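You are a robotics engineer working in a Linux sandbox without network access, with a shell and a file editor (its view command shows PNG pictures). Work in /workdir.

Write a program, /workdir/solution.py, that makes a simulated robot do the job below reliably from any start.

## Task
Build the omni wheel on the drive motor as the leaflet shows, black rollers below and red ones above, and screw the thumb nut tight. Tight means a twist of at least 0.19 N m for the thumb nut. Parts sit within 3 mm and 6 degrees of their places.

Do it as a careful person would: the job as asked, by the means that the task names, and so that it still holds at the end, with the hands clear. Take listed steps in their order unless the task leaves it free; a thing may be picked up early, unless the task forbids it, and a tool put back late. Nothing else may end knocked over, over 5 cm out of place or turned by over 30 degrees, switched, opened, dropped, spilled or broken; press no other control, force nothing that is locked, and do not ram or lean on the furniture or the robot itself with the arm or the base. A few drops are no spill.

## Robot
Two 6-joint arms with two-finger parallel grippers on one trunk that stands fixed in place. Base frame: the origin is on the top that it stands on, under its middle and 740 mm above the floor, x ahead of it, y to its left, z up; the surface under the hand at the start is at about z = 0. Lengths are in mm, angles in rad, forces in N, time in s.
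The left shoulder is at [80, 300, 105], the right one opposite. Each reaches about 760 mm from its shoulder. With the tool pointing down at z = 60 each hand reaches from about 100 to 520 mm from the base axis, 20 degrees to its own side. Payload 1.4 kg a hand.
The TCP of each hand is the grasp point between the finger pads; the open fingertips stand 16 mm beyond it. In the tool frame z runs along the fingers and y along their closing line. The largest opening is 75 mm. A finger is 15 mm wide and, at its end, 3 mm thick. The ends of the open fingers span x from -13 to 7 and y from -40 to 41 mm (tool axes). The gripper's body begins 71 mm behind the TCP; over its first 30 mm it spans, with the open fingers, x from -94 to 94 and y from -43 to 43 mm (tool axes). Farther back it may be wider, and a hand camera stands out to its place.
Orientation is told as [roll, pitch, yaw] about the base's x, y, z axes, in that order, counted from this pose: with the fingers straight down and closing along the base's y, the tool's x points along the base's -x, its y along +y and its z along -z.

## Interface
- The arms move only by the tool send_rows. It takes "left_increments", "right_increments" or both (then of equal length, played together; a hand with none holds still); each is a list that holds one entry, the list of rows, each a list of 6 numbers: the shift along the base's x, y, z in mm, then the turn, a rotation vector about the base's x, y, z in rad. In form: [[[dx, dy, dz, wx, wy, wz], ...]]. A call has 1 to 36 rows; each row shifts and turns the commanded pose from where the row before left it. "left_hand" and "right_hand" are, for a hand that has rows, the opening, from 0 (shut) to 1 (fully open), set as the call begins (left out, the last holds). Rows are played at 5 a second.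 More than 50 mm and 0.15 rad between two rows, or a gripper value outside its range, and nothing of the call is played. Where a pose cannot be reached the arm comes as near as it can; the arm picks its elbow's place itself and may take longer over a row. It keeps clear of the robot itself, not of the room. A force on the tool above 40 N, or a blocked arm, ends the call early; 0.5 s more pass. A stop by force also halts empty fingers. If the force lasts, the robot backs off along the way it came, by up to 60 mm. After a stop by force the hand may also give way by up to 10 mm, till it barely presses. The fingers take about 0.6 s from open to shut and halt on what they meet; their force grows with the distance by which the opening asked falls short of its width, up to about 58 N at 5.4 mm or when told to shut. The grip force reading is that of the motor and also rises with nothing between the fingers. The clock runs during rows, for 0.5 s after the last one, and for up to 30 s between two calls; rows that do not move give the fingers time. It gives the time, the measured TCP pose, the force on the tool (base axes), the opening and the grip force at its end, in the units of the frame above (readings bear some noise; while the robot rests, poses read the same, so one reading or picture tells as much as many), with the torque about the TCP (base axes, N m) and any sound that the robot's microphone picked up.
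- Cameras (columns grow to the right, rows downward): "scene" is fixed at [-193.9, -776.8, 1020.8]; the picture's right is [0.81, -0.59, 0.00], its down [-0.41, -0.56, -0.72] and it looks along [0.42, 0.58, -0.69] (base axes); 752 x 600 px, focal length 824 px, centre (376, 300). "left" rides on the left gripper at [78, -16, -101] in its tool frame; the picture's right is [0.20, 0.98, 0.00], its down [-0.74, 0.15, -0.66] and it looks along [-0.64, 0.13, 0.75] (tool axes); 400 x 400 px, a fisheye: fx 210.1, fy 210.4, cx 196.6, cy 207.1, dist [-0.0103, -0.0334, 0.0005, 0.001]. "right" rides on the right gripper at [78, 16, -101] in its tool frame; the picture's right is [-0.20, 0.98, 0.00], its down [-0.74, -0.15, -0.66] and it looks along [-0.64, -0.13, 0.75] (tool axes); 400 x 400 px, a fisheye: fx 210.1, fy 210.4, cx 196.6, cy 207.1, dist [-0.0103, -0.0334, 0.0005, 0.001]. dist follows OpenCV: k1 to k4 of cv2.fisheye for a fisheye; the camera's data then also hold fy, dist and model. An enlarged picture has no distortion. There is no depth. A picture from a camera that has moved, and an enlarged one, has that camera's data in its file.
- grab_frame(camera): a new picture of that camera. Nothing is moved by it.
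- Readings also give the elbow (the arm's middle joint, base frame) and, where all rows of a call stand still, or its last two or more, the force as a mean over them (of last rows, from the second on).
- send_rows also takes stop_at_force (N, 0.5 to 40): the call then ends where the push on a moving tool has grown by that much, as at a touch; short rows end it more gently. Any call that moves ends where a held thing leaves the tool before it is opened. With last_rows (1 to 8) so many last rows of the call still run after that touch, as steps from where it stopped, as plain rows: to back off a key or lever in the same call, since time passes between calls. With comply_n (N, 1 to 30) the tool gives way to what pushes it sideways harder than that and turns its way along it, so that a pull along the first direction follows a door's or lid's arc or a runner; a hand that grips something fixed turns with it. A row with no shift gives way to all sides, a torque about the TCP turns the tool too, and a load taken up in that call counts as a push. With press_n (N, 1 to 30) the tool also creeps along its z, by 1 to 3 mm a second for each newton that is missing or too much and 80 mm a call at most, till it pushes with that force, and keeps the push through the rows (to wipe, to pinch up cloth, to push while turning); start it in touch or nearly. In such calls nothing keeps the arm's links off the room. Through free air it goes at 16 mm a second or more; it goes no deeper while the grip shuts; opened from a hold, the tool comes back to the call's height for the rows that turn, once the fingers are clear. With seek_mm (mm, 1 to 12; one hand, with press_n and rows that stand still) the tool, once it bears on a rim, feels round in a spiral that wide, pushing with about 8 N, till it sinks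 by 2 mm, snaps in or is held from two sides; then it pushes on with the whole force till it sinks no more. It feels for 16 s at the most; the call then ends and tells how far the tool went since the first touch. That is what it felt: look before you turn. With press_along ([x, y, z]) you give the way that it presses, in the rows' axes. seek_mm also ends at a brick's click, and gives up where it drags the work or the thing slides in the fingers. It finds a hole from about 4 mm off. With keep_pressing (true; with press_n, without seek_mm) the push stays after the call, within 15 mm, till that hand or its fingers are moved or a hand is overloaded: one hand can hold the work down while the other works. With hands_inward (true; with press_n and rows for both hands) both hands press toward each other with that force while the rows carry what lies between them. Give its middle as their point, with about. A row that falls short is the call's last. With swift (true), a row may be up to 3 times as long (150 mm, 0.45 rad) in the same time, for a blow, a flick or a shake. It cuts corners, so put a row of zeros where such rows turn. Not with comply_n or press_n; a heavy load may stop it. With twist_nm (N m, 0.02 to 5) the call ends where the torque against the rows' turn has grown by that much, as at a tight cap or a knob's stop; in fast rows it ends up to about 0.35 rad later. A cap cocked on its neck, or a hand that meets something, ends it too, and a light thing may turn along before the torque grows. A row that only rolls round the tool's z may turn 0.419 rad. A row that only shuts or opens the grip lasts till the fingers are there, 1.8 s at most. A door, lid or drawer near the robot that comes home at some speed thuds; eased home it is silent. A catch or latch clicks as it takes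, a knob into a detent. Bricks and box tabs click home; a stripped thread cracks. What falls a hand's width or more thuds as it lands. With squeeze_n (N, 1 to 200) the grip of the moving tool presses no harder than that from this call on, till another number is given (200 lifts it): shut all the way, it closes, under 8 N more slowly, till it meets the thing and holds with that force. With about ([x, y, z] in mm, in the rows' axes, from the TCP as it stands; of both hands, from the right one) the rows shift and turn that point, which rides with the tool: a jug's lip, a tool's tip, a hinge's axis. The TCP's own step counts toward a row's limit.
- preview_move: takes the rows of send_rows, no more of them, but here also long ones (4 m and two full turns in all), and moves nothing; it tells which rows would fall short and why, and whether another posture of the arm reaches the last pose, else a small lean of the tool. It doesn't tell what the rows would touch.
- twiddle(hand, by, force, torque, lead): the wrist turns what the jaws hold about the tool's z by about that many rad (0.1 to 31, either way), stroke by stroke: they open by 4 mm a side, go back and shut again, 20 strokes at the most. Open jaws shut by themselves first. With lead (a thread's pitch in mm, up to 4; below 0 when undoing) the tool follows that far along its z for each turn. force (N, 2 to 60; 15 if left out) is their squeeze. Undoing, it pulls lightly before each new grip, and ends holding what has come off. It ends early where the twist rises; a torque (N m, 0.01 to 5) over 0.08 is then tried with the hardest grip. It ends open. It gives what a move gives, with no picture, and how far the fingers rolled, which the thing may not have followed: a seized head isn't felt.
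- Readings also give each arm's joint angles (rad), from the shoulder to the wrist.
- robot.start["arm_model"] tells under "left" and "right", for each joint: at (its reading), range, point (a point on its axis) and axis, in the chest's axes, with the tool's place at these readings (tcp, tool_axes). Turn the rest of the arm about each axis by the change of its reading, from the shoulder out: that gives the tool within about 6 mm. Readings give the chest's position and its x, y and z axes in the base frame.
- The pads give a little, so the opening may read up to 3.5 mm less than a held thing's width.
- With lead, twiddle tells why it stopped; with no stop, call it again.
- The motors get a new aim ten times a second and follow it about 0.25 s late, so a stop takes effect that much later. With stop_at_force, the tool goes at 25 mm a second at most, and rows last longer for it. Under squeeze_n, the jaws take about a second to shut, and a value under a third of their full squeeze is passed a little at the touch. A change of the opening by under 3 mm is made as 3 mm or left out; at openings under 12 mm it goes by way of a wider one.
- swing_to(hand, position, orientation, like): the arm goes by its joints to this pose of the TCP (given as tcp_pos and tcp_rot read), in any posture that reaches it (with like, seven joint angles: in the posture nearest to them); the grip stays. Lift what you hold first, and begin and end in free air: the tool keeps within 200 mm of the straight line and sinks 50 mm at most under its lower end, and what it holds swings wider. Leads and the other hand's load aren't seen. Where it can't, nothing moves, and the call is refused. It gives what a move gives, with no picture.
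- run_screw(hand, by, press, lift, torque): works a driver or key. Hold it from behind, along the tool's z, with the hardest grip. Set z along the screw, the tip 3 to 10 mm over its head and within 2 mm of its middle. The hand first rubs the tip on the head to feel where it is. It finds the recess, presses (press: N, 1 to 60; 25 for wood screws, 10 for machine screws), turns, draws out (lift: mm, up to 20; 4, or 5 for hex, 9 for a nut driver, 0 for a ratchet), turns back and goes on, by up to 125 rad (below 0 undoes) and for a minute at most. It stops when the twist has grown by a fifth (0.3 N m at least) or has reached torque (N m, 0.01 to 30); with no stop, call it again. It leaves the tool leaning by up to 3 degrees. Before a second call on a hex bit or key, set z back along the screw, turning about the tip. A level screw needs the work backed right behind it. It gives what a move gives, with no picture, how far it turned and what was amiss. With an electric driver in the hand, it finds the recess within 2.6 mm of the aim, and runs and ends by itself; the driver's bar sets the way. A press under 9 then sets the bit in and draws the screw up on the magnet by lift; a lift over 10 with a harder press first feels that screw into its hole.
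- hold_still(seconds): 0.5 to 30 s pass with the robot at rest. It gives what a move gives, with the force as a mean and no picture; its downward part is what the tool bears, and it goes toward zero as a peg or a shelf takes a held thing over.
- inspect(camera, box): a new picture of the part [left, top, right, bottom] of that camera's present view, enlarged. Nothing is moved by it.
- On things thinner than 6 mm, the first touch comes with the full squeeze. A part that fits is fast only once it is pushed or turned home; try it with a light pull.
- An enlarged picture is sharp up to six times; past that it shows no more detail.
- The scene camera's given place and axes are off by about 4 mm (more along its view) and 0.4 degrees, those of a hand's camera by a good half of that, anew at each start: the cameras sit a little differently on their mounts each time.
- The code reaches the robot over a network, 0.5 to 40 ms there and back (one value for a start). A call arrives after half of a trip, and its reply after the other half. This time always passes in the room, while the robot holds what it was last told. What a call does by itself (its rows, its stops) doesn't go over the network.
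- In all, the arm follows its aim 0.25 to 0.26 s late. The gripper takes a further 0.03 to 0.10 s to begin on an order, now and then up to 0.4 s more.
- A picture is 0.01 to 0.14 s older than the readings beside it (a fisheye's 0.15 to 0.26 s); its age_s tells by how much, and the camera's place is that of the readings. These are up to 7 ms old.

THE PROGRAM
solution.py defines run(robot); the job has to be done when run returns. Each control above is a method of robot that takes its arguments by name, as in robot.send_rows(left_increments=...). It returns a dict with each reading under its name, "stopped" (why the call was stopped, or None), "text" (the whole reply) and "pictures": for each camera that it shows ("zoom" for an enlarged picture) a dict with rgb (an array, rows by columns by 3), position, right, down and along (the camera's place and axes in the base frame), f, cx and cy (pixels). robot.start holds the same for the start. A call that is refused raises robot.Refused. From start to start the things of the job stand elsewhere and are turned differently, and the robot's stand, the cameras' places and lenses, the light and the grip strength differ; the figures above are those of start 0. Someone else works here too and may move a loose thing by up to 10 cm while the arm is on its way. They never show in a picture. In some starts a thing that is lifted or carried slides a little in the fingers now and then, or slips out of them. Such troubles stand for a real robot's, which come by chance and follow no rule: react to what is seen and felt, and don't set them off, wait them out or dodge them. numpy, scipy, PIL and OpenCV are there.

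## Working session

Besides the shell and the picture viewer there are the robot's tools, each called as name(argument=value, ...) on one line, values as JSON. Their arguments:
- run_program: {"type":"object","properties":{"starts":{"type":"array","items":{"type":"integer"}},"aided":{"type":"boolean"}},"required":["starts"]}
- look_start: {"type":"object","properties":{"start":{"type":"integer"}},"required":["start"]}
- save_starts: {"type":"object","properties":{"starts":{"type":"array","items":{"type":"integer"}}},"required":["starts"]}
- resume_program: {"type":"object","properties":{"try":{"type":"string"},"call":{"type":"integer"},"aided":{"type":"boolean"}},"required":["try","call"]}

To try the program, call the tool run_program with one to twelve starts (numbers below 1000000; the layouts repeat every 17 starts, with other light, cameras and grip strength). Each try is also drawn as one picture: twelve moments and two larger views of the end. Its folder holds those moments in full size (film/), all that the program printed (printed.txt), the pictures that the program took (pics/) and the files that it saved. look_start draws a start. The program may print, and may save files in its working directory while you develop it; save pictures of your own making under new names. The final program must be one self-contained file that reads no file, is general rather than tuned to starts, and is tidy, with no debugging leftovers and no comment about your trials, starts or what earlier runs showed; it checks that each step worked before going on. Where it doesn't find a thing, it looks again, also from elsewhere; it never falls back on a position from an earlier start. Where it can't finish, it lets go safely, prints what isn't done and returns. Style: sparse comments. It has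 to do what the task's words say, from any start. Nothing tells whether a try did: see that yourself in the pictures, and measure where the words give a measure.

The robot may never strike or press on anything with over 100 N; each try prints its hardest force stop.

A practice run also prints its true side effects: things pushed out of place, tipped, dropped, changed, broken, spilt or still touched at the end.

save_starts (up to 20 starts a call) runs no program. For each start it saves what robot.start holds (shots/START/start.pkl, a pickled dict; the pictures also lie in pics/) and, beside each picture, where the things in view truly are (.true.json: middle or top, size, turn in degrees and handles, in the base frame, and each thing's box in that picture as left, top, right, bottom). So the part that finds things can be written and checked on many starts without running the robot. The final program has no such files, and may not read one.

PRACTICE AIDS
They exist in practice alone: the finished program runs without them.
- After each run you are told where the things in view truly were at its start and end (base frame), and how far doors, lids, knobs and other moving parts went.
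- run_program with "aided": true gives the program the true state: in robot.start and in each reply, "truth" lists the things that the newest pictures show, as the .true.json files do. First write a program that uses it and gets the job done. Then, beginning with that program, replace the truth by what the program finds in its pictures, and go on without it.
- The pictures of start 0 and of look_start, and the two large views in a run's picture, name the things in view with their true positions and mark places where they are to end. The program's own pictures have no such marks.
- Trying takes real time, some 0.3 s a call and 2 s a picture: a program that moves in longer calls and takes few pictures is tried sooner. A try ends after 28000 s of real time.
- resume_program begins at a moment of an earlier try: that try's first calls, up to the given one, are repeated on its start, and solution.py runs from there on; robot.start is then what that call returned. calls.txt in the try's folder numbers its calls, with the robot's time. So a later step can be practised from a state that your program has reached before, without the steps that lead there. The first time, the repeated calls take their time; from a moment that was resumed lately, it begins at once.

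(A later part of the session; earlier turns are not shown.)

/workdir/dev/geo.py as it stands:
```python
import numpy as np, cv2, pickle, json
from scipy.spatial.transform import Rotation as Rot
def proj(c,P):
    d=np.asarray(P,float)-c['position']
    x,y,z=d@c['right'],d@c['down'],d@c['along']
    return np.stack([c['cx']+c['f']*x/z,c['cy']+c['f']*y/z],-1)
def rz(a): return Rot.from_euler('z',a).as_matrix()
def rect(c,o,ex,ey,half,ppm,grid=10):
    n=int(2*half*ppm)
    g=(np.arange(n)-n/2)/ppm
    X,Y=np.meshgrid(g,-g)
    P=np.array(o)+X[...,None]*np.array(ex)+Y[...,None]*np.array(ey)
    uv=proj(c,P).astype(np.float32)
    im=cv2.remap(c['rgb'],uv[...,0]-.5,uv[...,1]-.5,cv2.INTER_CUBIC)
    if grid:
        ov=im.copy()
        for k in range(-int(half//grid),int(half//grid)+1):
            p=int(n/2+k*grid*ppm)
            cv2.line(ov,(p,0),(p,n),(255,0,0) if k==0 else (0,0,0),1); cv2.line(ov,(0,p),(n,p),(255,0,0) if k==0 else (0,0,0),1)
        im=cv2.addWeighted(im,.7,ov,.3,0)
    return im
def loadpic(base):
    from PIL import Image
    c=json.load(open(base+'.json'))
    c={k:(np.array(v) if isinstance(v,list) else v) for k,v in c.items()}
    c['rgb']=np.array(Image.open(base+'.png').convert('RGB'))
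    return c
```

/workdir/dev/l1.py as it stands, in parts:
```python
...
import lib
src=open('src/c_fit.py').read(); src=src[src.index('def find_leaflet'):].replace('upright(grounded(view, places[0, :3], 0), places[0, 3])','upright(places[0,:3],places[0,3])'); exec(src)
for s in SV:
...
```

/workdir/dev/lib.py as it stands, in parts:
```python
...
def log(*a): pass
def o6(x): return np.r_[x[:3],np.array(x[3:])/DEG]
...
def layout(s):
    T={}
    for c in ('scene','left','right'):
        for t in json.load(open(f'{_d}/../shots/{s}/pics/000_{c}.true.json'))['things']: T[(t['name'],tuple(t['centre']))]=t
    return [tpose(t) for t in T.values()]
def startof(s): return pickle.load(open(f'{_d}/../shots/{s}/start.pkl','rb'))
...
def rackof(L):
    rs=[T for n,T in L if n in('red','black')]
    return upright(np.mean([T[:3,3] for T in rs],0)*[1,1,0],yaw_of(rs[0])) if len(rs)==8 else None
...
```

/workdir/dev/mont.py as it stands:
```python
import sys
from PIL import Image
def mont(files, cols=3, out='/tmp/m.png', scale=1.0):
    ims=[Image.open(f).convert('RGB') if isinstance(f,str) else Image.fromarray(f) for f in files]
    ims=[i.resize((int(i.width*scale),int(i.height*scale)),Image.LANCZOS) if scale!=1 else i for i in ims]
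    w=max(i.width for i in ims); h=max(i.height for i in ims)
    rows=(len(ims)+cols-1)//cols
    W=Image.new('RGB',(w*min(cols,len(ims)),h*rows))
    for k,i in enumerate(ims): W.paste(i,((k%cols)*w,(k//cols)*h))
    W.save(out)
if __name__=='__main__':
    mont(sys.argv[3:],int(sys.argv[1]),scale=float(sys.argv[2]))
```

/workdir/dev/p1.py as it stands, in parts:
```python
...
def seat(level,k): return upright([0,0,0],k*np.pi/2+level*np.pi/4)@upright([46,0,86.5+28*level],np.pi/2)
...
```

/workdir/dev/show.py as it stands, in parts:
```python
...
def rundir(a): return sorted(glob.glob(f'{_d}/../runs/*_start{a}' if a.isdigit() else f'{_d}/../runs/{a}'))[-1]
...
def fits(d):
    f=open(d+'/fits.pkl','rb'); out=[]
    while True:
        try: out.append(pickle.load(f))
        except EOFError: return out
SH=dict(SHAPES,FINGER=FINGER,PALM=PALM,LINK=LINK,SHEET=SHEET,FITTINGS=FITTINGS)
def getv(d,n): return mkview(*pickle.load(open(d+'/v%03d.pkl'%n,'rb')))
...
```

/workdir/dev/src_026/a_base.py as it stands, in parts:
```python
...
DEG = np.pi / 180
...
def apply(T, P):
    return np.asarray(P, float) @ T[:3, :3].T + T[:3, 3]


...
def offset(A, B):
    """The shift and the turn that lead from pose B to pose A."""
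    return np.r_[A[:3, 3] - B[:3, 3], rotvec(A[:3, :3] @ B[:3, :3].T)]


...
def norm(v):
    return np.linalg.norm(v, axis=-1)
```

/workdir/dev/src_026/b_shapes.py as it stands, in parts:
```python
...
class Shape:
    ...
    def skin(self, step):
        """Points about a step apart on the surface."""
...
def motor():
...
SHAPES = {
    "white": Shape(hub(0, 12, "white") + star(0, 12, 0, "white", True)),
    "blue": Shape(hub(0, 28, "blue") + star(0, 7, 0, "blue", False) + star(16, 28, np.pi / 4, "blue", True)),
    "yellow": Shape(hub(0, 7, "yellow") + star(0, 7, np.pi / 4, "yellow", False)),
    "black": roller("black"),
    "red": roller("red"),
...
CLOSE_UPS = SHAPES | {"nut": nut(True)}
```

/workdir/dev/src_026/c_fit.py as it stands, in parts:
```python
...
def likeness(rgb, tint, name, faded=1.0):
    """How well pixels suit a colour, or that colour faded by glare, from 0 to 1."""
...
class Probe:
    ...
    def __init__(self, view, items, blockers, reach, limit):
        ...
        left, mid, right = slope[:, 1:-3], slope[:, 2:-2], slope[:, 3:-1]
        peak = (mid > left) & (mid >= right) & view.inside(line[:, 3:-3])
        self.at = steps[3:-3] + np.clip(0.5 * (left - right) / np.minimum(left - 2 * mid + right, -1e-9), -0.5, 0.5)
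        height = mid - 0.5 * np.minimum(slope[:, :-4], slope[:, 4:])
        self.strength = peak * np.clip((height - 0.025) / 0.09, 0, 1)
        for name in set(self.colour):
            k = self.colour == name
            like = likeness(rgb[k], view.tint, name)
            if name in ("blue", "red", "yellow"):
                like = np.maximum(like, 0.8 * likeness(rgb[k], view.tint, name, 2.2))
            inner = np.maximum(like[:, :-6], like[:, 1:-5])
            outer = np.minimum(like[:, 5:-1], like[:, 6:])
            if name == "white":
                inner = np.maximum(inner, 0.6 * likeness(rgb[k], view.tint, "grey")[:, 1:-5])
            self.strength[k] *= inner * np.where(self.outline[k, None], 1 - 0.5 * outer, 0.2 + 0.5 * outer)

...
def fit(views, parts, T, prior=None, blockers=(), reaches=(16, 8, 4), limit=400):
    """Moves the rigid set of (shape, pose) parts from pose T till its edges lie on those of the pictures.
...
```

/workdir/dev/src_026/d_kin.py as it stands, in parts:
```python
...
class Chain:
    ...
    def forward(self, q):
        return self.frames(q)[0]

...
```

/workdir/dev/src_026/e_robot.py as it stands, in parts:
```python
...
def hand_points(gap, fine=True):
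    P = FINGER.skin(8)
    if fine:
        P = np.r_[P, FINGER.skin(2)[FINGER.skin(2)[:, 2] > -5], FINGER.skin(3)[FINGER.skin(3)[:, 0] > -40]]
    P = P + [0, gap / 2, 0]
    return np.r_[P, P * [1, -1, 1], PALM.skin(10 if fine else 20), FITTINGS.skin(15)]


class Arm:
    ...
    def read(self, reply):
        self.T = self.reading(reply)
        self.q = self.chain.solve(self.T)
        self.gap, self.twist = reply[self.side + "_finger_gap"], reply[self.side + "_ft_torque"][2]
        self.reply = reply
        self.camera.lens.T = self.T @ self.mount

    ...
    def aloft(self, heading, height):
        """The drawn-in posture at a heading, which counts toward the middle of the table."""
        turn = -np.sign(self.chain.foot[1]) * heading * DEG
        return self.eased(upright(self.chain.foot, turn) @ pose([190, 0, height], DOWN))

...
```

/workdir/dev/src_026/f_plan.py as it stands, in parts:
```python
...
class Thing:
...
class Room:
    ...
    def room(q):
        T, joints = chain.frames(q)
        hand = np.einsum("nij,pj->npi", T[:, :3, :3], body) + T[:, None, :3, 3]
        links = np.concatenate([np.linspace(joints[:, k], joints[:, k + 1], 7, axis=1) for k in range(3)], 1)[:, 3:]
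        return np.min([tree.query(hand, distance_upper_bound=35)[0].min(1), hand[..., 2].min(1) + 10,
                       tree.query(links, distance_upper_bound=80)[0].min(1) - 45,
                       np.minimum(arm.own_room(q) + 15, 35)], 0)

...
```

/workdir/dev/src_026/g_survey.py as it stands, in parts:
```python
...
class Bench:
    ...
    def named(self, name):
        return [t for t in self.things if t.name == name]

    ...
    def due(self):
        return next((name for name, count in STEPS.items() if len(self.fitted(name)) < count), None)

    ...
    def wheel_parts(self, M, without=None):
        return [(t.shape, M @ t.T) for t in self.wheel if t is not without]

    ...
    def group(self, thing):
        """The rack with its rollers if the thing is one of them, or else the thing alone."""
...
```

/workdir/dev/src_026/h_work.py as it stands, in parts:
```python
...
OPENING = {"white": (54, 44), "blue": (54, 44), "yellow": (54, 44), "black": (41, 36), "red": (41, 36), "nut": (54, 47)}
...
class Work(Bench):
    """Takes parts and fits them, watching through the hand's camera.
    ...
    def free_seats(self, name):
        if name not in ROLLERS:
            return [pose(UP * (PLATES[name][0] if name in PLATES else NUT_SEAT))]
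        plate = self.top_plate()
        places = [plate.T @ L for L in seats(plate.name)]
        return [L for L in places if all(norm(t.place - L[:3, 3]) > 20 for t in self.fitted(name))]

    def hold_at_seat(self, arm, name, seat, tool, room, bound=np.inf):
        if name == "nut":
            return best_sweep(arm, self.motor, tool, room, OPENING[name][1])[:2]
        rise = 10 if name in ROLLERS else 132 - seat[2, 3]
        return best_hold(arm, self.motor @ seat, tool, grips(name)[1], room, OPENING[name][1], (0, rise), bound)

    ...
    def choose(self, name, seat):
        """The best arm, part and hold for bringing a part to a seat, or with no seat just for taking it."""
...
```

```bash
cd /workdir; sed -n 134,166p runs/026_start168/log.txt | cut -c1-230; cat dev/show.py
```

```text
ADD black call 60 t 91.60 cpu 28.21
PLAN black 14.64 left pitch 50.00 [-8.9  0.   4.9] [46.  -1.2 88.5]
  mv left 32 0.00 41 [942.7, 1086.7, 619.9, 526.4, 1245.2, -791.2] [1.4, 154.1, 33.7, 13.9, 5.0, -5.5] [4.7, -21.9, 25.3, -19.9, 4.1, -4.6] [0.0, 8.0, 1.1, 4.9, 2.6, 1.3] [12.6, 25.0, 14.8, 17.9, 18.4, 18.7]
  fit [35] rack s 0.20 n 530 d [ 0.2 -0.   0.5 -0.1 -0.   0.4]
  fit [35] rack s 0.19 n 528 d [ 0.4 -0.8  1.  -1.9  0.1  0.8]
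  fit [35] rack s 0.82 n 527 d [-0.3  0.3  0.4 -0.1  0.2 -0.1]
  fit [35] rack s 0.82 n 528 d [-0.  0. -0.  0.  0. -0.]
  fit [35] rack s 0.19 n 439 d [-0.2  3.2  1.5  0.6 -0.1 -0.2]
  fit [35] rack s 0.22 n 436 d [ 0.3  0.7  0.4  0.2  0.  -0. ]
  fit [35] rack s 0.21 n 578 d [ 0.3 -0.5  0.5  0.3  0.4  0.8]
  fit [35] rack s 0.20 n 568 d [-1.  -0.   0.1  0.3  0.1 -0.5]
  fit [35] rack s 0.17 n 529 d [ 1.2 -3.  -1.  -0.5  0.  -1.1]
  fit [35] rack s 0.16 n 530 d [ 0.4 -1.5 -0.3 -0.4  0.1 -0.8]
  fit [35] rack s 0.20 n 518 d [-0.5  1.   0.3  0.4 -0.1 -0.6]
  fit [35] rack s 0.20 n 512 d [-0.1 -0.  -0.1  0.1  0.1 -0.1]
spot rack 0.82 528 [-17.7 -16.9  26.7  -5.9  -0.1   1.7]
  fit [36] black s 0.75 n 183 d [-0.  -0.8 -0.2  0.   0.9 -0.2]
pick 20 [-15.  -14.  -12.4  -5.3   0.8   1.8]
  mv left 15.00 0.00 None [976.8, 987.7, 902.6, 229.5, 1263.2, -703.6] [29.3, -77.1, 257.4, -277.0, 13.9, 92.1] [-1.1, -22.6, 4.7, -2.1, 10.8, -1.2] [0.0, 0.0, 9.1, -3.1, 3.6, 0.6] [11.8, 29.0, 10.8, 21.8, 17.4, 17.3]
  fit [37] black s 0.08 n 181 d [ 0.6  0.5 -0.2  0.3 -0.1 -0.3]
  fit [37] black s 0.77 n 185 d [-0.  -0.1 -0.   0.   0.2 -0. ]
  fit [37] black s 0.77 n 184 d [-0.  -0.   0.   0.   0.4 -0.1]
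  fit [37] black s 0.77 n 184 d [-0.  -0.   0.  -0.   0.1 -0. ]
pick 0 [ -6.5  -1.7 -33.1   0.5   0.9  -0.9]
  mv left 15.00 0.00 None [981.6, 987.8, 985.5, 141.8, 1261.2, -701.8] [3.0, 13.4, 35.4, -41.2, -6.4, 1.5] [1.5, -2.5, -1.3, -7.8, -5.4, -0.7] [0.0, -8.0, 11.0, -3.9, 6.3, 0.4] [12.2, 25.0, 9.8, 21.4, 14.7, 17.7]
  fit [38] black s 0.08 n 172 d [ 0.1  0.4  0.1 -0.  -0.  -0. ]
  fit [38] black s 0.12 n 167 d [ 0.3  1.1  0.2 -2.1  0.5  1. ]
  fit [38] black s 0.12 n 165 d [-0.   0.9 -0.2  0.3  0.8 -0.6]
  fit [38] black s 0.13 n 165 d [ 0.  -0.1  0.  -0.2  0.1  0.2]
SETBACK the black is out of sight
  mv left 10 0.00 None [983.4, 965.8, 840.4, 290.3, 1258.3, -704.0] [0.0, -5.3, -79.3, 84.7, 0.0, 0.0] [-0.2, 8.3, 13.7, -3.2, -0.2, -1.3] [0.0, -9.0, 10.4, -7.0, 5.0, 0.3] [11.7, 25.5, 10.1, 19.9, 13.4, 17.8]
  mv left 32 0.00 None [-435.5, -458.2, 1415.0, 1484.8, 1571.3, 0.6] [-1308.1, 223.1, -559.4, 639.3, 407.9, 768.3] [-8.3, 20.2, -21.5, 18.4, -14.8, -5.9] [0.0, -5.6, 15.9, -8.3, 5.0, 0.3] [11.7, 27.2, 12.8, 20.5, 13.4, 17.8]
  fit [40] rack s 0.84 n 554 d [ 0. -0. -0. -0.  0. -0.]
from lib import *
import sys,glob
def rundir(a): return sorted(glob.glob(f'{_d}/../runs/*_start{a}' if a.isdigit() else f'{_d}/../runs/{a}'))[-1]
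import lib; _d=os.path.dirname(os.path.abspath(lib.__file__))
def fits(d):
    f=open(d+'/fits.pkl','rb'); out=[]
    while True:
        try: out.append(pickle.load(f))
        except EOFError: return out
SH=dict(SHAPES,FINGER=FINGER,PALM=PALM,LINK=LINK,SHEET=SHEET,FITTINGS=FITTINGS)
def getv(d,n): return mkview(*pickle.load(open(d+'/v%03d.pkl'%n,'rb')))
if __name__=='__main__':
    d=rundir(sys.argv[1]); F=fits(d); ims=[]
    for a in sys.argv[2:]:
        raw=a.endswith('r'); n=int(a.rstrip('r')); v=gam(getv(d,n),.8); im=v.rgb.copy(); last={}
        for ns,parts,T0,prior,bl,reaches,T,sc in F:
            if n in ns and not raw: last[(parts[0][0],tuple((T[:3,3]/25).round()))]=(parts,T,bl)
        for k,(parts,T,bl) in enumerate(last.values()):
            overlay(v,[(SH[s],T@L) for s,L in parts],[(SH[s],L) for s,L in bl],im=im,col=[(255,0,255),(255,120,0),(0,160,0)][k%3])
        cv2.putText(im,str(n),(4,16),0,.55,(255,0,0),2); ims.append(cv2.resize(im,(int(400*im.shape[1]/im.shape[0]),400))[:,:500])
    mont(ims,min(4,len(ims)))
```

```bash
cd /workdir/dev; python3 show.py 026_start163 306 307 308 309 308r 309r 310 311; cp /tmp/m.png /tmp/a.png; python3 show.py 026_start168 35 36 37 38 36r 37r 38r; cp /tmp/m.png /tmp/b.png
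```

```text
(no output)
```

View /tmp/a.png

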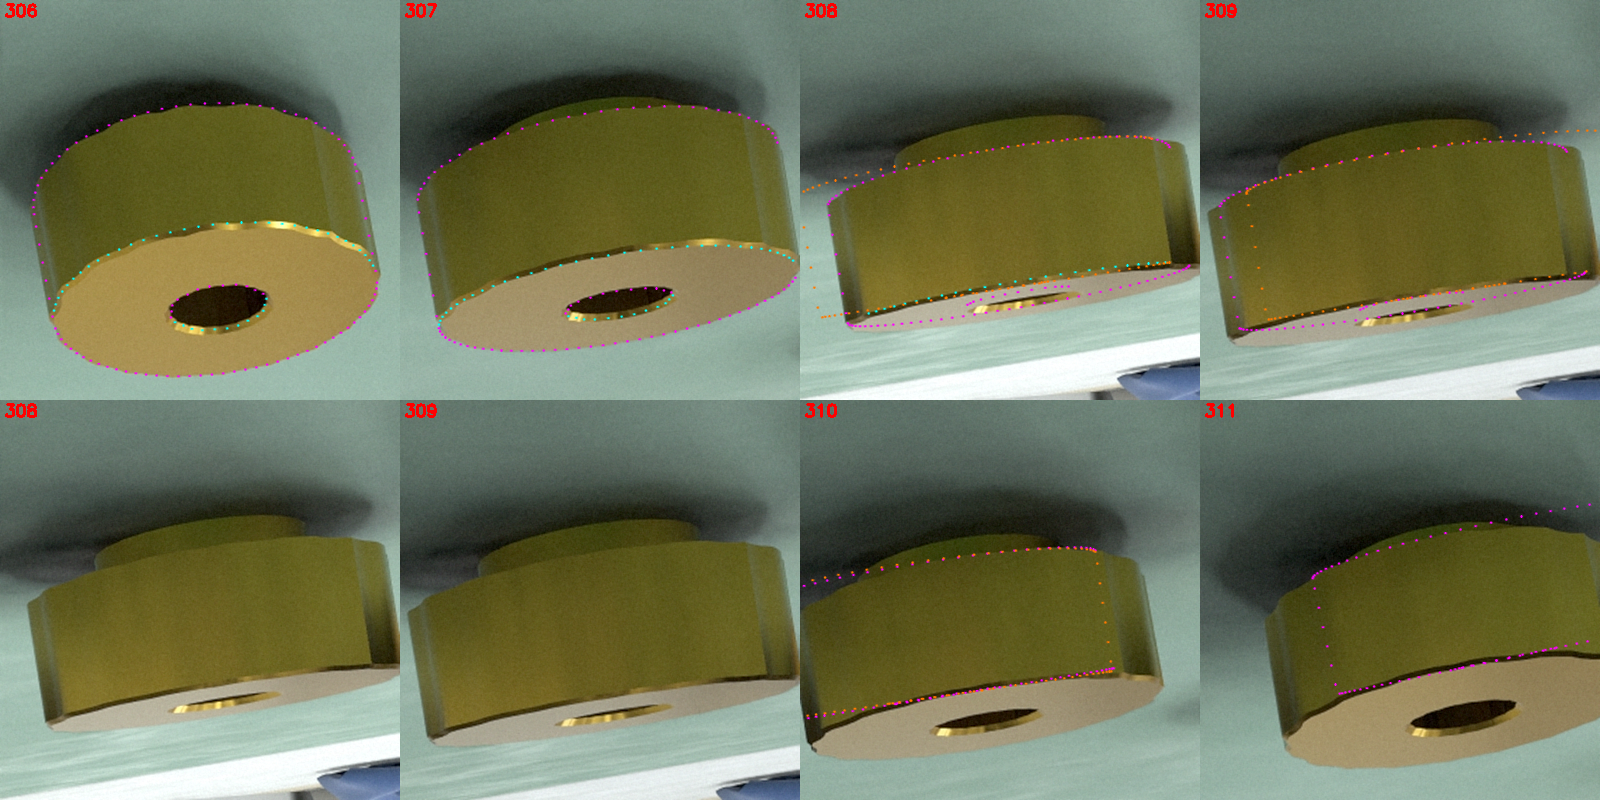

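View /tmp/b.png

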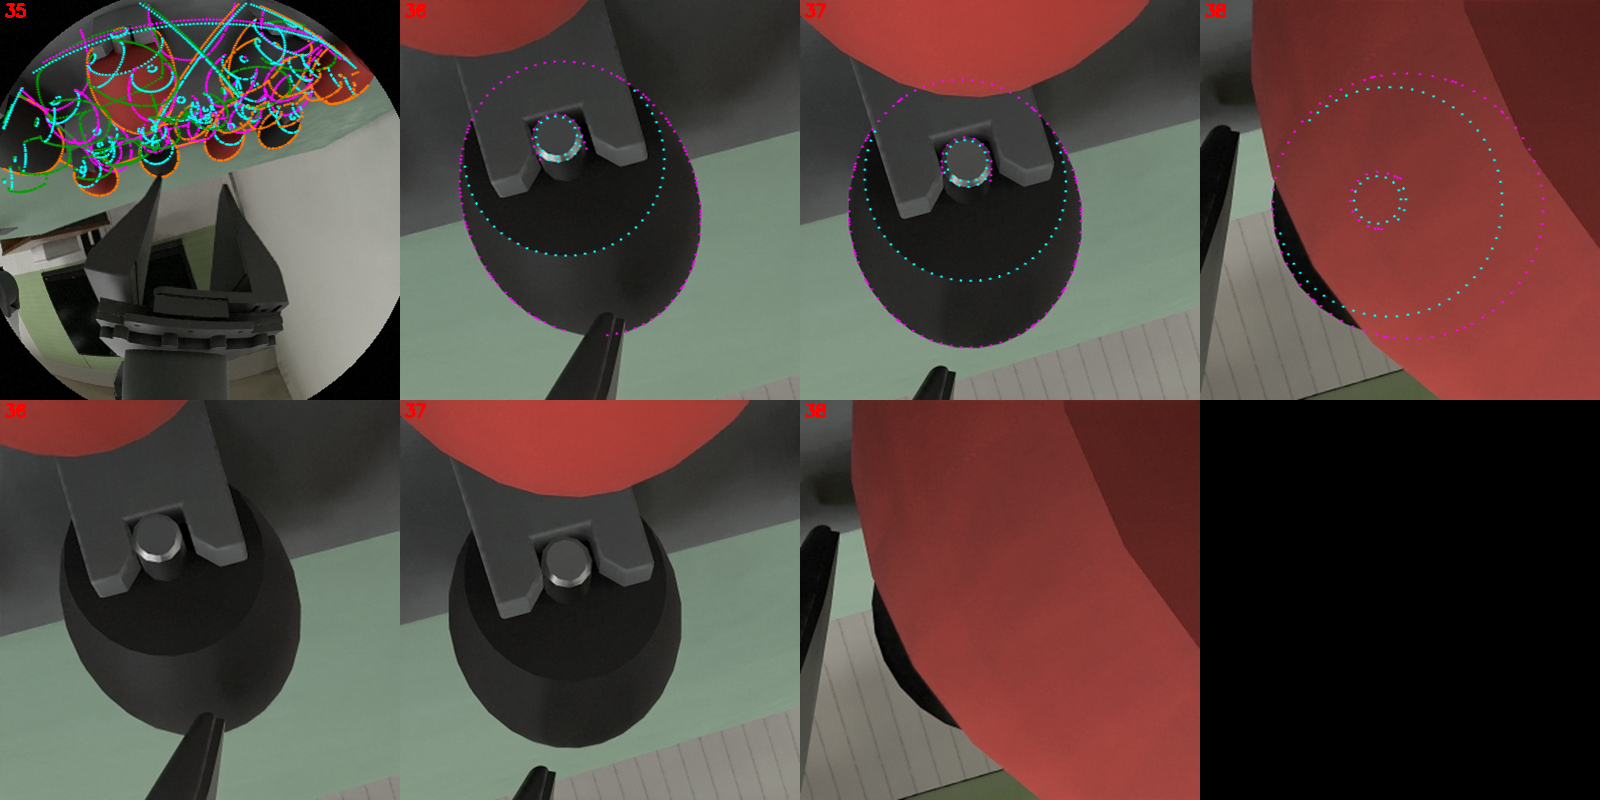

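```bash
cd /workdir; sed -n 109,222p runs/026_start163/log.txt | grep -v "  fit" | cut -c1-200; grep -n "spot rack\|search scene rack" runs/026_start168/log.txt | cut -c1-160; cat dev/p3.py
```

```text
PLAN white 4.85 left pitch 25.00 [-5.2  0.  22.5] [ 0.  0. 80.]
  mv right 32 0.00 None [-436.0, -457.5, 1413.3, 1485.8, 1571.0, 0.3] [-1617.7, -1069.0, 371.1, 22.0, -337.2, -1739.5] [-3.5, -12.3, 6.0, 1.4, 4.0, 2.4] [0.0, 7.1, -0.4, 2.8, -3.3, -0.3] [8.8, 22.3, 1
  mv left 32 0.00 54 [906.0, -207.5, 2212.7, 723.3, 1715.6, 318.1] [1349.8, 261.4, 792.0, -752.5, 147.6, 324.7] [-6.9, 6.5, -4.8, -0.9, -8.4, -5.7] [0.0, 3.3, 2.7, -1.6, -0.3, -1.1] [5.6, 19.0, 11.8, 
spot white 0.66 666 [  3.9 -10.    2.5  -1.1  -1.2  -1.2]
pick 20 [  2.1  -8.7 -32.3  -1.   -1.6  -1. ]
  mv left 15.00 0.00 None [920.1, -159.4, 2315.8, 541.9, 1719.8, 310.9] [10.4, 23.8, 52.2, -91.5, 6.3, -0.9] [-6.9, 2.7, -8.3, 4.5, -3.6, 2.2] [0.0, 6.0, 0.8, -1.9, -2.4, -2.0] [7.7, 17.7, 12.8, 20.2,
pick 0 [ -3.3   0.4 -21.5   0.2  -0.1  -0.5]
  mv left 15.00 0.00 None [923.5, -129.5, 2376.4, 451.8, 1719.3, 313.7] [10.3, 27.1, 68.9, -94.6, 3.2, 0.6] [0.4, -5.4, 2.5, 3.5, 3.4, -0.6] [0.0, 7.0, -2.6, -0.1, -3.3, -1.8] [9.8, 17.2, 14.5, 21.1, 
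pick 0 [ 0.2 -1.  -0.3 -0.1  0.2  0. ]
gap 32.20 56.60
  mv left 15.00 0.00 None [923.5, -192.8, 2257.1, 635.2, 1723.3, 314.6] [0.0, -25.0, -62.9, 87.9, 0.0, 0.0] [-5.5, -6.9, 15.6, 2.2, -2.3, -4.2] [0.0, 4.9, -1.6, 1.3, -2.5, -1.9] [9.7, 18.2, 14.0, 21.8
held [-0.4 -0.3  0.2  0.1  0.1 -0.1] 32.20
  mv left 22 0.00 None [582.2, 698.3, 564.0, 1480.4, 1880.8, 757.4] [-0.3, 49.5, -93.1, 63.6, -1.0, 0.1] [-0.2, -5.9, -5.9, 6.9, -7.8, -8.9] [0.0, 2.1, 4.7, 2.2, -2.5, -1.9] [9.7, 16.9, 17.1, 21.3, 16
spot motor 0.77 379 [ 19.1 -12.6  -0.4  -0.2  -2.1   0.7]
line 13 above 42.87 miss [ 11.7 -11.7] turn [-0.3 -1.5  1.3]
  mv left 10 0.00 None [594.5, 928.6, 240.1, 1621.6, 1893.7, 780.1] [12.6, 236.3, -318.0, 134.3, 20.7, 31.7] [-0.8, -40.0, 75.0, -110.0, 2.9, 3.9] [0.0, -0.3, 2.3, 4.9, -3.4, -2.0] [9.7, 18.1, 15.9, 1
line 13 above 17.24 miss [-15.2   7. ] turn [ 2.1  3.3 -0.2]
  mv left 10 0.00 None [598.6, 927.3, 240.1, 1624.3, 1896.0, 785.6] [5.0, 38.7, -75.0, 112.7, -0.6, 1.5] [-2.7, -41.3, 77.5, -126.2, -1.9, -2.9] [0.0, -8.3, 10.3, -3.1, -2.7, -1.4] [9.9, 22.1, 19.9, 2
line 13 above 18.64 miss [-17.7   8.8] turn [ 2.4  3.8 -0.2]
  mv left 10 0.00 None [600.5, 926.9, 240.1, 1624.2, 1892.5, 784.1] [4.5, 40.9, -77.5, 126.0, -1.7, 1.4] [-0.9, 8.6, 0.0, -90.0, -0.6, 1.6] [0.0, -16.3, 18.3, -11.1, -2.9, -1.7] [10.7, 26.1, 23.9, 27.
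line 13 above 13.22 miss [-17.5  11.6] turn [2.8 3.9 0. ]
  mv left 10 0.00 None [601.0, 927.3, 240.1, 1626.6, 1894.5, 787.0] [1.5, -8.3, 0.0, 92.5, 2.7, 1.3] [-1.6, -23.6, 66.4, -126.4, -2.0, -1.2] [0.0, -12.8, 18.3, -19.1, -3.0, -1.5] [11.0, 24.3, 23.9, 31
line 13 above 13.18 miss [-17.3  11.8] turn [2.8 3.9 0. ]
  mv left 10 0.00 None [600.2, 927.9, 240.1, 1626.3, 1894.5, 786.7] [0.8, 24.2, -66.4, 126.1, 2.0, 1.0] [-0.8, -22.2, 64.7, -124.9, 2.2, -0.7] [0.0, -20.8, 18.3, -27.1, -3.5, -1.6] [11.2, 20.3, 23.9, 
line 13 above 12.47 miss [-17.6  10.9] turn [ 2.5  4.1 -0.1]
  mv left 10 0.00 None [599.6, 927.7, 240.1, 1626.3, 1892.6, 786.3] [0.2, 21.9, -64.7, 125.0, -4.1, 0.3] [-0.3, -36.1, 119.0, -148.2, 5.1, -0.9] [0.0, -28.8, 26.3, -30.0, -2.9, -1.7] [11.3, 24.3, 27.9
line 13 above 5.81 miss [-16.2  10.1] turn [ 2.4  3.8 -0.1]
  mv left 10 0.00 None [599.9, 927.3, 240.1, 1623.6, 1895.1, 784.8] [0.6, 35.7, -119.0, 145.4, -2.6, -0.6] [-0.6, 11.2, 14.5, -110.1, 1.1, 0.9] [0.0, -30.0, 30.0, -30.0, -1.7, -1.7] [11.3, 28.3, 31.9,
line 13 above 9.42 miss [-20.8  13.2] turn [ 2.9  4.7 -0.1]
  mv left 10 0.00 None [599.7, 927.2, 240.1, 1626.9, 1892.6, 786.0] [0.3, -11.3, -14.5, 113.4, -3.5, 0.3] [-0.9, -24.0, 90.2, -152.6, -0.9, 0.1] [0.0, -25.5, 30.0, -30.0, -1.4, -1.7] [11.3, 26.1, 34.8
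line 13 above 6.44 miss [-19.3  13.7] turn [ 2.9  4.  -0.1]
  mv left 10 0.00 None [598.7, 922.0, 240.1, 1616.5, 1893.5, 783.4] [-0.1, 18.8, -90.2, 142.1, 1.8, -2.7] [0.8, -21.6, 67.0, -139.0, -1.4, 0.2] [0.0, -30.0, 30.0, -30.0, -1.6, -1.7] [11.3, 22.1, 36.0,
line 13 above 16.25 miss [-22.3  15.2] turn [3.2 4.8 0.1]
  mv left 10 0.00 None [599.4, 926.4, 240.1, 1624.8, 1892.3, 786.1] [-0.1, 26.0, -67.0, 147.3, 0.2, 2.5] [-0.9, -34.7, 121.9, -173.5, -0.2, 1.1] [0.0, -30.0, 30.0, -30.0, -1.9, -1.6] [11.3, 26.1, 36.0
SETBACK the white does not get over its seat
  mv left 10 0.00 None [601.3, 653.8, 665.3, 1235.4, 1901.4, 785.3] [1.0, -40.5, -2.5, -17.1, 2.9, -0.7] [-2.0, 40.5, -53.0, 22.0, -3.5, 1.6] [0.0, -30.0, 30.0, -30.0, -1.9, -1.5] [11.3, 30.1, 36.0, 3
  mv left 22 0.00 None [-436.7, -457.4, 1413.1, 1485.9, 1570.6, -0.3] [-1036.2, -1157.2, 811.2, 217.6, -328.5, -788.5] [-7.8, 22.3, -3.4, 40.1, 0.7, -1.7] [0.0, -22.0, 22.0, -22.0, -2.8, -1.4] [11.5, 
15:search scene rack rough [ 470. -230.] merit 0.84 554 at [ 469.4 -228.1    5.2] -> [ 469.4 -228.1    0. ] 83.28 0.36
149:spot rack 0.82 528 [-17.7 -16.9  26.7  -5.9  -0.1   1.7]
168:search scene rack rough [ 470. -230.] merit 0.84 554 at [ 469.3 -228.5    4.9] -> [ 469.3 -228.5    0. ] 83.35 0.37
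221:spot rack 0.83 524 [-17.9 -17.6  26.9  -5.9  -0.1   1.7]
240:search scene rack rough [ 470.  -237.5] merit 0.85 554 at [ 469.1 -235.2    5.2] -> [ 469.1 -235.2    0. ] 84.46 0.36
293:spot rack 0.84 524 [-18.  -19.   26.9  -6.1   0.1   1.4]
312:search scene rack rough [ 470. -245.] merit 0.86 555 at [ 468.2 -243.7    5.2] -> [ 468.2 -243.7    0. ] 85.95 0.37
365:spot rack 0.83 540 [-12.2 -19.2  28.1  -6.2  -0.7   2.7]
445:spot rack 0.85 533 [ 3.3 14.8 -1.5 -4.6 -0.6  0.1]
519:spot rack 0.85 538 [ 9.8  2.1  0.9 -3.7 -3.3 -0. ]
582:spot rack 0.81 586 [-4.7 -5.5 -6.  -4.5 -2.5  0.2]
733:spot rack 0.68 557 [ -5.2   0.1 -10.6  -4.6  -2.4   0.3]
787:spot rack 0.73 482 [ 1.   0.5 -7.8 -4.3 -2.3 -0.6]
858:spot rack 0.84 295 [13.2  0.1  4.6 -3.8 -3.5 -0.1]
913:spot rack 0.87 239 [ 0.9 -6.3  1.3 -3.4 -3.4 -0.4]
# offline planning check on all layouts (true poses)
from lib import *
import sys
class R: 
    Refused=KeyError
for s in map(int,sys.argv[1:]):
    r=R(); r.start=startof(s); w=Work(r); L=layout(s); t0=time.time()
    for n,T in L:
        if n=='motor': w.motor=T
        elif n in SHAPES: w.things.append(Thing(n,T))
    if not w.named('rack'): w.things.append(Thing('rack',rackof(L)))
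    for a in w.arms: a.q=a.aloft(-25,320); a.T=a.chain.forward(a.q)
    out=[]
    def go(q):
        other=[a for a in w.arms if a is not w.arm][0]
        try: route(w.arm,q,w.parts()+other.body())
        except Setback: out.append('NOROUTE')
        w.arm.q=q; w.arm.T=w.arm.chain.forward(q)
    while w.due():
        n=w.due(); p=max((w.choose(n,S) for S in w.free_seats(n)),key=lambda p:p.cost)
        if not p.arm: out.append(n+' NONE'); w.wheel.append(Thing(n,w.free_seats(n)[0])); continue
        if p.arm is not w.arm: go(w.arm.aloft(-25,320)); w.arm=p.arm
        a=w.arm; a.gap=OPENING[n][0]; G=p.thing.T@p.turn@p.tool; go(a.eased(shifted(G,55*UP)))
        w.things.remove(p.thing); a.load=Thing(n,inv(p.tool)); a.gap=WIDTH[n]; a.q=a.eased(shifted(G,40*UP))
        turn=w.hold_at_seat(a,n,p.seat,p.tool,w.room(w.wheel))[1]; S=p.seat@turn if n in ROLLERS else pose(140*UP)@turn
        go(a.raised(a.chain.solve(w.motor@S@p.tool),181-S[2,3]+7*(n in ROLLERS))); a.load=None; w.wheel.append(Thing(n,p.seat))
        out.append('%s%s%.0f/%.0f'%(n[:2],a.side[0].upper(),np.arcsin(p.tool[2,0]*-1 if 0 else -p.tool[2,0])/DEG,p.cost))
    print(s,*out,'%.0fs'%(time.time()-t0),flush=True)
```

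```bash
cd /workdir/dev; cat > p4.py <<'EOF'
# offline planning check with clearances of the camera/body (true poses)
from lib import *
import sys
class R: 
    Refused=KeyError
def clr(parts,T,gap):
    P=np.concatenate([apply(L,s.skin(2)) for s,L in parts]); tr=cKDTree(P)
    fine=hand_points(gap); d=tr.query(apply(T,fine))[0]; far=norm(fine)>75
    return d[~far].min(), min(d[far].min(),apply(T,fine[far])[:,2].min())
for s in map(int,sys.argv[1:]):
    r=R(); r.start=startof(s); w=Work(r); L=layout(s); t0=time.time()
    for n,T in L:
        if n=='motor': w.motor=T
        elif n in SHAPES: w.things.append(Thing(n,T))
    if not w.named('rack'): w.things.append(Thing('rack',rackof(L)))
    for a in w.arms: a.q=a.aloft(-25,320); a.T=a.chain.forward(a.q)
    out=[]
    while w.due():
        n=w.due(); p=max((w.choose(n,S) for S in w.free_seats(n)),key=lambda p:p.cost)
        if not p.arm:
            p=w.choose(n,None); w.things.remove(p.thing); out.append(n+' NONE'); w.wheel.append(Thing(n,w.free_seats(n)[0])); continue
        w.arm=a=p.arm; G=p.thing.T@p.turn@p.tool
        c1=clr([t.part for t in w.group(p.thing)],G,OPENING[n][0])
        w.things.remove(p.thing)
        turn=w.hold_at_seat(a,n,p.seat,p.tool,w.room(w.wheel))[1]
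        c2=clr(w.wheel_parts(w.motor),w.motor@p.seat@turn@p.tool,OPENING[n][1])
        w.wheel.append(Thing(n,p.seat))
        out.append('%s%s%.0f/%.0f'%(n[:2],a.side[0].upper(),np.arcsin(-p.tool[2,0])/DEG,p.cost)+('[c%.0f,%.0f]'%(c1[1],c2[1]) if min(c1[1],c2[1])<16 else ''))
    print(s,*out,'%.0fs'%(time.time()-t0),flush=True)
EOF
(python3 p4.py 0 1 2 3 4 5 6 7 8 > /tmp/p4a.txt &  python3 p4.py 9 10 11 12 13 14 15 16 > /tmp/p4b.txt; wait); cat /tmp/p4a.txt /tmp/p4b.txt
```

```text
0 whL20/0 blR10/1 blR10/0 blR10/0 blR15/0 blL20/1 reR15/2 reR10/0 reR10/0 reR10/0 yeL20/1 nuL25/1 8s
1 whL15/1 blL5/1 blR10/1 blR10/0 blR10/0 blL15/1 reL25/1 reR15/1 reR10/0 reR10/0 yeL15/1 nuL20/0 12s
2 whL15/0 blL10/0 blL5/0 blL25/1 blR10/1 blL15/1 reL15/1 reL20/1 reL5/1 reL25/1 yeL15/0 nuL5/6 8s
3 whL25/0 blR10/1 blR10/0 blR15/0 blL40/4 blL30/1 reR10/1 reR10/0 reR5/1 reR25/1 yeR25/0 nuR15/0 10s
4 whL15/0 blR15/2 blR10/0 blR10/0 blR10/0 blL20/1 reR15/2 reR15/0 reR10/0 reR10/0 yeR15/0 nuR20/0 11s
5 whR20/1 blR15/0 blR10/0 blR10/0 blR20/0 blL35/3 reR15/2 reR10/0 reR10/0 reR20/0 yeR35/2 nuR20/0 5s
6 whL15/0 blL10/1 blL25/1 blL30/2 blR20/1 blL15/1 reR15/1 reL25/2 reR25/2 reR25/1 yeL15/1 nuL30/1 15s
7 whL15/0 blL10/0 blL35/2 blR15/1 blR10/0 blL15/1 reL10/1 reL25/1 reR25/2 reR10/0 yeL15/1 nuL15/0 8s
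8 whL25/1 blR10/1 blR10/0 blR10/0 blR10/0 blL30/2 reR15/1 reR10/0 reR10/0 reR10/0 yeL30/2 nuR15/1 4s
9 whL20/0 blL30/1 blR15/1 blR10/0 blR10/0 blL20/1 reL30/2 reR20/1 reR15/0 reR10/0 yeL15/1 nuL25/5 13s
10 whL35/2 blL35/4 blR25/2 blL15/1 blL15/0 blL50/11 reR45/4[c12,56] reL25/2 reL25/1 reL5/0 yeR50/10[c13,54] nuR45/5[c15,66] 9s
11 whL15/0 blL20/1 blL30/2 blR10/1 blR20/0 blL20/1 reL30/1 reR15/1 reR15/0 reR25/1 yeL15/1 nuL25/1 12s
12 whL15/0 blL45/4 blR10/1 blR10/0 blR10/0 blL20/1 reR15/2 reR15/0 reR10/0 reR10/0 yeL20/1 nuL25/1 15s
13 whL15/3 blR10/1 blR10/0 blR10/0 blR20/1 blL20/1 reR10/1 reR10/0 reR10/0 reR15/0 yeL15/1 nuL30/1 10s
14 whL20/0 blR10/1 blR10/0 blR10/0 blR20/0 blL25/2 reR15/1 reR10/0 reR10/0 reR10/0 yeL20/1 nuL30/2 6s
15 whL30/1 blL20/11 blR25/2 blR20/0 blR10/0 blL40/4 reL45/8[c10,45] reR40/4 reR15/0 reR15/0 yeL35/3 nuL40/3 14s
16 whL15/0 blL15/1 blL35/2 blR15/1 blR10/0 blL20/1 reL35/2 reR30/2 reR15/0 reR10/0 yeL15/1 nuR30/2 9s
```

```bash
cd /workdir/dev; cat lib.py | head -60; cat > n9.py <<'EOF'
from show import *
import lib
d=rundir('026_start163')
for n in (307,308,309,310):
    v=getv(d,n)
    for uv in [(300,300),(280,295),(330,280),(120,315),(200,220),(60,250),(380,230),(20,250)]:
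        x,y=uv; c=v.smooth[y,x]; l=np.log(c+8)-v.tint
        print(n,uv,c.round(),'u %.2f w %.2f'%(l[0]-l[1],l[2]-l[1]),likeness(c,v.tint,'brass').round(2),likeness(c,v.tint,'brass',2.2).round(2))
EOF
python3 n9.py
```

```text
import glob, pickle, json, os, time
_d=os.path.dirname(os.path.abspath(__file__))
for _f in sorted(glob.glob(_d+'/src/[a-y]_*.py')):
    exec(compile(open(_f).read(),_f,'exec'))
from mont import mont
from geo import loadpic
np.set_printoptions(precision=2,suppress=True,linewidth=160)
def overlay(view,items,blockers=(),up=1,col=(255,0,255),im=None):
    if im is None: im=cv2.resize(view.rgb,None,fx=up,fy=up,interpolation=cv2.INTER_CUBIC)
    p,t,o,ol,c=visible_edges(view,items,blockers,1500)
    for uv,l in zip(view.project(p),ol):
        q=(uv+.5)*up-.5
        cv2.circle(im,(int(q[0]*16),int(q[1]*16)),10,col if l else (0,255,255),-1,cv2.LINE_AA,4)
    return im
I4=np.eye(4)
def log(*a): pass
def o6(x): return np.r_[x[:3],np.array(x[3:])/DEG]
exec(open(_d+'/exp/common.py').read())
def rectv(view,o,ex,ey,hx,hy,ppm,gam=0.6,grid=10):
    a=(np.arange(int(2*hx*ppm))+.5)/ppm-hx; b=(np.arange(int(2*hy*ppm))+.5)/ppm-hy
    P=np.array(o,float)+a[None,:,None]*np.array(ex,float)+b[:,None,None]*np.array(ey,float)
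    im=cv2.remap(view.rgb,view.project(P).astype(np.float32),None,cv2.INTER_CUBIC)
    im=(255*(im/255.)**gam).astype(np.uint8)
    if grid:
        for u in np.arange(-200,201,grid):
            for w in np.arange(-200,201,grid):
                cv2.circle(im,(int((u+hx)*ppm),int((w+hy)*ppm)),2 if (u==0 or w==0) else 1,(255,0,0) if (u==0 or w==0) else (255,255,0),-1)
    return im
NAMES={'drive':'motor','white':'white','blue':'blue','yellow':'yellow','black':'black','red':'red','thumb':'nut','round':'block','wheel':'leaflet','roller':'rack'}
def tpose(t):
    n=NAMES[t['name'].split()[0]]; c=np.array(t['centre'],float)
    if n not in('black','red'): c[2]-=t['size'][2]/2
    if n in('motor','rack','leaflet','block'): c[2]=0
    return n,upright(c,t['yaw']*DEG)
def layout(s):
    T={}
    for c in ('scene','left','right'):
        for t in json.load(open(f'{_d}/../shots/{s}/pics/000_{c}.true.json'))['things']: T[(t['name'],tuple(t['centre']))]=t
    return [tpose(t) for t in T.values()]
def startof(s): return pickle.load(open(f'{_d}/../shots/{s}/start.pkl','rb'))
def mkview(rgb,T,f,c,tint,k=None,fixed=False):
    v=View.__new__(View); v.fixed=fixed; v.rgb=rgb; v.T=T; v.f=f; v.c=c; v.tint=tint; v.k=k; v.size=np.array(rgb.shape[1::-1]); v.smooth=cv2.GaussianBlur(rgb.astype(np.float32),(0,0),.7); return v
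def gam(v,g=.6):
    import copy; w=copy.copy(v); w.rgb=(255*(v.rgb/255.)**g).astype(np.uint8); return w
def rackof(L):
    rs=[T for n,T in L if n in('red','black')]
    return upright(np.mean([T[:3,3] for T in rs],0)*[1,1,0],yaw_of(rs[0])) if len(rs)==8 else None
def sv(s):
    d=glob.glob(f'{_d}/../runs/016_start{s}')[0]; out,tr=pickle.load(open(d+'/survey.pkl','rb'))
    return {k:mkview(*pickle.load(open(d+'/v%03d.pkl'%n,'rb'))) for k,n in out.items()},[tpose(t) for t in tr]
SV=[17,19,20,21,23,24,27,28,30,31,32,33]
307 (300, 300) [129. 113.  72.] u 0.17 w -0.44 1.0 1.0
307 (280, 295) [133. 114.  76.] u 0.19 w -0.41 1.0 1.0
307 (330, 280) [126. 108.  69.] u 0.19 w -0.45 1.0 1.0
307 (120, 315) [148. 131.  88.] u 0.16 w -0.40 1.0 1.0
307 (200, 220) [80. 74. 17.] u 0.12 w -1.22 1.0 1.0
307 (60, 250) [71. 67. 17.] u 0.10 w -1.12 1.0 1.0
307 (380, 230) [87. 86. 31.] u 0.07 w -0.92 1.0 1.0
307 (20, 250) [112. 139. 126.] u -0.15 w -0.13 0.0 0.0
308 (300, 300) [145. 142. 118.] u 0.06 w -0.22 0.0 1.0
308 (280, 295) [153. 137.  96.] u 0.15 w -0.37 0.81 1.0
308 (330, 280) [147. 134. 111.] u 0.13 w -0.21 0.0 1.0
308 (120, 315) [173. 168. 145.] u 0.08 w -0.17 0.0 0.87
308 (200, 220) [90. 79. 23.] u 0.17 w -1.06 1.0 1.0
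308 (60, 250) [91. 83. 24.] u 0.13 w -1.07 1.0 1.0
308 (380, 230) [45. 42. 10.] u 0.10 w -1.06 1.0 1.0
308 (20, 250) [146. 179. 164.] u -0.15 w -0.12 0.0 0.0
309 (300, 300) [132. 123. 101.] u 0.11 w -0.22 0.02 1.0
309 (280, 295) [136. 126. 105.] u 0.11 w -0.21 0.0 1.0
309 (330, 280) [26. 18.  6.] u 0.30 w -0.66 1.0 1.0
309 (120, 315) [130. 123. 101.] u 0.10 w -0.22 0.0 1.0
309 (200, 220) [81. 69. 18.] u 0.18 w -1.14 1.0 1.0
309 (60, 250) [79. 73. 19.] u 0.12 w -1.12 1.0 1.0
309 (380, 230) [79. 76. 25.] u 0.09 w -0.96 1.0 1.0
309 (20, 250) [75. 76. 36.] u 0.04 w -0.67 1.0 1.0
310 (300, 300) [132. 120.  89.] u 0.14 w -0.31 0.5 1.0
310 (280, 295) [132. 120.  89.] u 0.14 w -0.31 0.49 1.0
310 (330, 280) [120. 104.  64.] u 0.18 w -0.48 1.0 1.0
310 (120, 315) [148. 135. 103.] u 0.13 w -0.29 0.37 1.0
310 (200, 220) [69. 68. 13.] u 0.06 w -1.30 1.0 1.0
310 (60, 250) [66. 64. 16.] u 0.09 w -1.14 1.0 1.0
310 (380, 230) [124. 155. 139.] u -0.16 w -0.14 0.0 0.0
310 (20, 250) [61. 58. 14.] u 0.09 w -1.12 1.0 1.0
```

```bash
cd /workdir/dev; cat > n10.py <<'EOF'
from show import *
import lib, inspect as I, textwrap
src=open('src/c_fit.py').read()
G=dict(lib.__dict__); 
exec(src.replace('if name in ("blue", "red", "yellow"):','if name in ("blue", "red", "yellow", "brass"):'),G)
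rows=[]
for d in sorted(glob.glob('../runs/026_*'))[int(sys.argv[1])::2]+sorted(glob.glob('../runs/024_*'))[int(sys.argv[1])::4]:
    for ns,parts,T0,prior,bl,reaches,T,sc in fits(d):
        if parts[0][0]!='nut' or len(parts)>1 or len(reaches)!=3 or reaches[0]!=16: continue
        vs=[getv(d,n) for n in ns]; B=[(SH[s],L) for s,L in bl]
        for k,S in enumerate((SHAPES['nut'],CLOSE_UPS['nut'])):
            a=fit(vs,[(S,parts[0][1])],T0,prior,B,reaches)
            if abs(a.score-sc)<1e-6: break
        else: continue
        b=G['fit'](vs,[(S,parts[0][1])],T0,prior,B,reaches)
        e=o6(offset(b.T,a.T)); kind='held' if k else 'shaft' if T[2,3]>90 else 'table'
        rows.append((kind,a.score,b.score,norm(e[:3]),norm(e[3:5])))
        if norm(e[:3])>1: print(d[-8:],ns,kind,'%.2f %.2f'%(a.score,b.score),e)
for kind in ('table','held','shaft'):
    r=np.array([x[1:] for x in rows if x[0]==kind]); print(kind,len(r),'score',np.percentile(r[:,0],[5,50]),np.percentile(r[:,1],[5,50]),'shift',np.percentile(r[:,2],[50,95,100]),'tilt',np.percentile(r[:,3],[50,95]))
EOF
(python3 n10.py 0 > /tmp/n0.txt 2>&1 & python3 n10.py 1 > /tmp/n1.txt 2>&1; wait); cat /tmp/n0.txt /tmp/n1.txt
```

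```text
start146 [252] table 0.56 0.78 [-0.96  0.31  0.2  -0.15  0.47  0.03]
start163 [308] table 0.54 0.84 [-4.09  1.28  1.04  0.54 -0.9   0.23]
start163 [309] table 0.53 0.84 [-7.79  1.05  2.02 -0.28 -1.49  0.42]
start163 [312] table 0.28 0.29 [ 1.02 -0.24 -0.49  0.25  0.03 -0.12]
start163 [318] table 0.51 0.80 [-3.96  1.22  0.81  0.49 -0.58  0.08]
start163 [319] table 0.43 0.45 [-2.69  1.03  0.94  0.96 -0.7   0.05]
start163 [328] table 0.50 0.84 [-3.09  0.97  0.86  0.33 -1.06  0.11]
start163 [329] table 0.49 0.47 [ 1.2   0.19 -0.26  0.42 -0.21 -0.14]
start163 [329] table 0.57 0.77 [-1.91  0.28  0.44  0.05  0.93 -0.21]
start163 [330] table 0.48 0.80 [-6.14  0.66  1.11 -0.07 -0.07  0.37]
start163 [338] table 0.52 0.84 [-3.81  1.17  0.97  0.4  -0.9  -0.  ]
start163 [348] table 0.53 0.81 [-4.64  1.39  0.88  0.66 -0.41  0.04]
start163 [349] table 0.35 0.70 [-4.9  -0.48  1.83 -1.35 -2.63  0.25]
start163 [349] table 0.55 0.77 [-1.83  0.24  0.4   0.02  0.88  0.03]
start163 [350] table 0.53 0.80 [-4.06  1.32  0.89  0.73 -0.63  0.04]
start163 [351] table 0.51 0.61 [-0.89  0.21  1.17 -0.59 -3.04 -0.28]
table 129 score [0.27 0.66] [0.27 0.66] shift [0.04 4.18 8.12] tilt [0.02 0.97]
held 90 score [0.59 0.66] [0.62 0.69] shift [0.08 0.44 0.98] tilt [0.05 0.21]
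shaft 198 score [0.64 0.72] [0.63 0.72] shift [0.02 0.06 0.38] tilt [0.02 0.08]
table 59 score [0.66 0.7 ] [0.66 0.7 ] shift [0.   0.03 0.06] tilt [0.   0.01]
held 108 score [0.61 0.68] [0.62 0.68] shift [0.06 0.14 0.27] tilt [0.03 0.07]
shaft 185 score [0.66 0.72] [0.66 0.71] shift [0.01 0.05 0.48] tilt [0.02 0.08]
```

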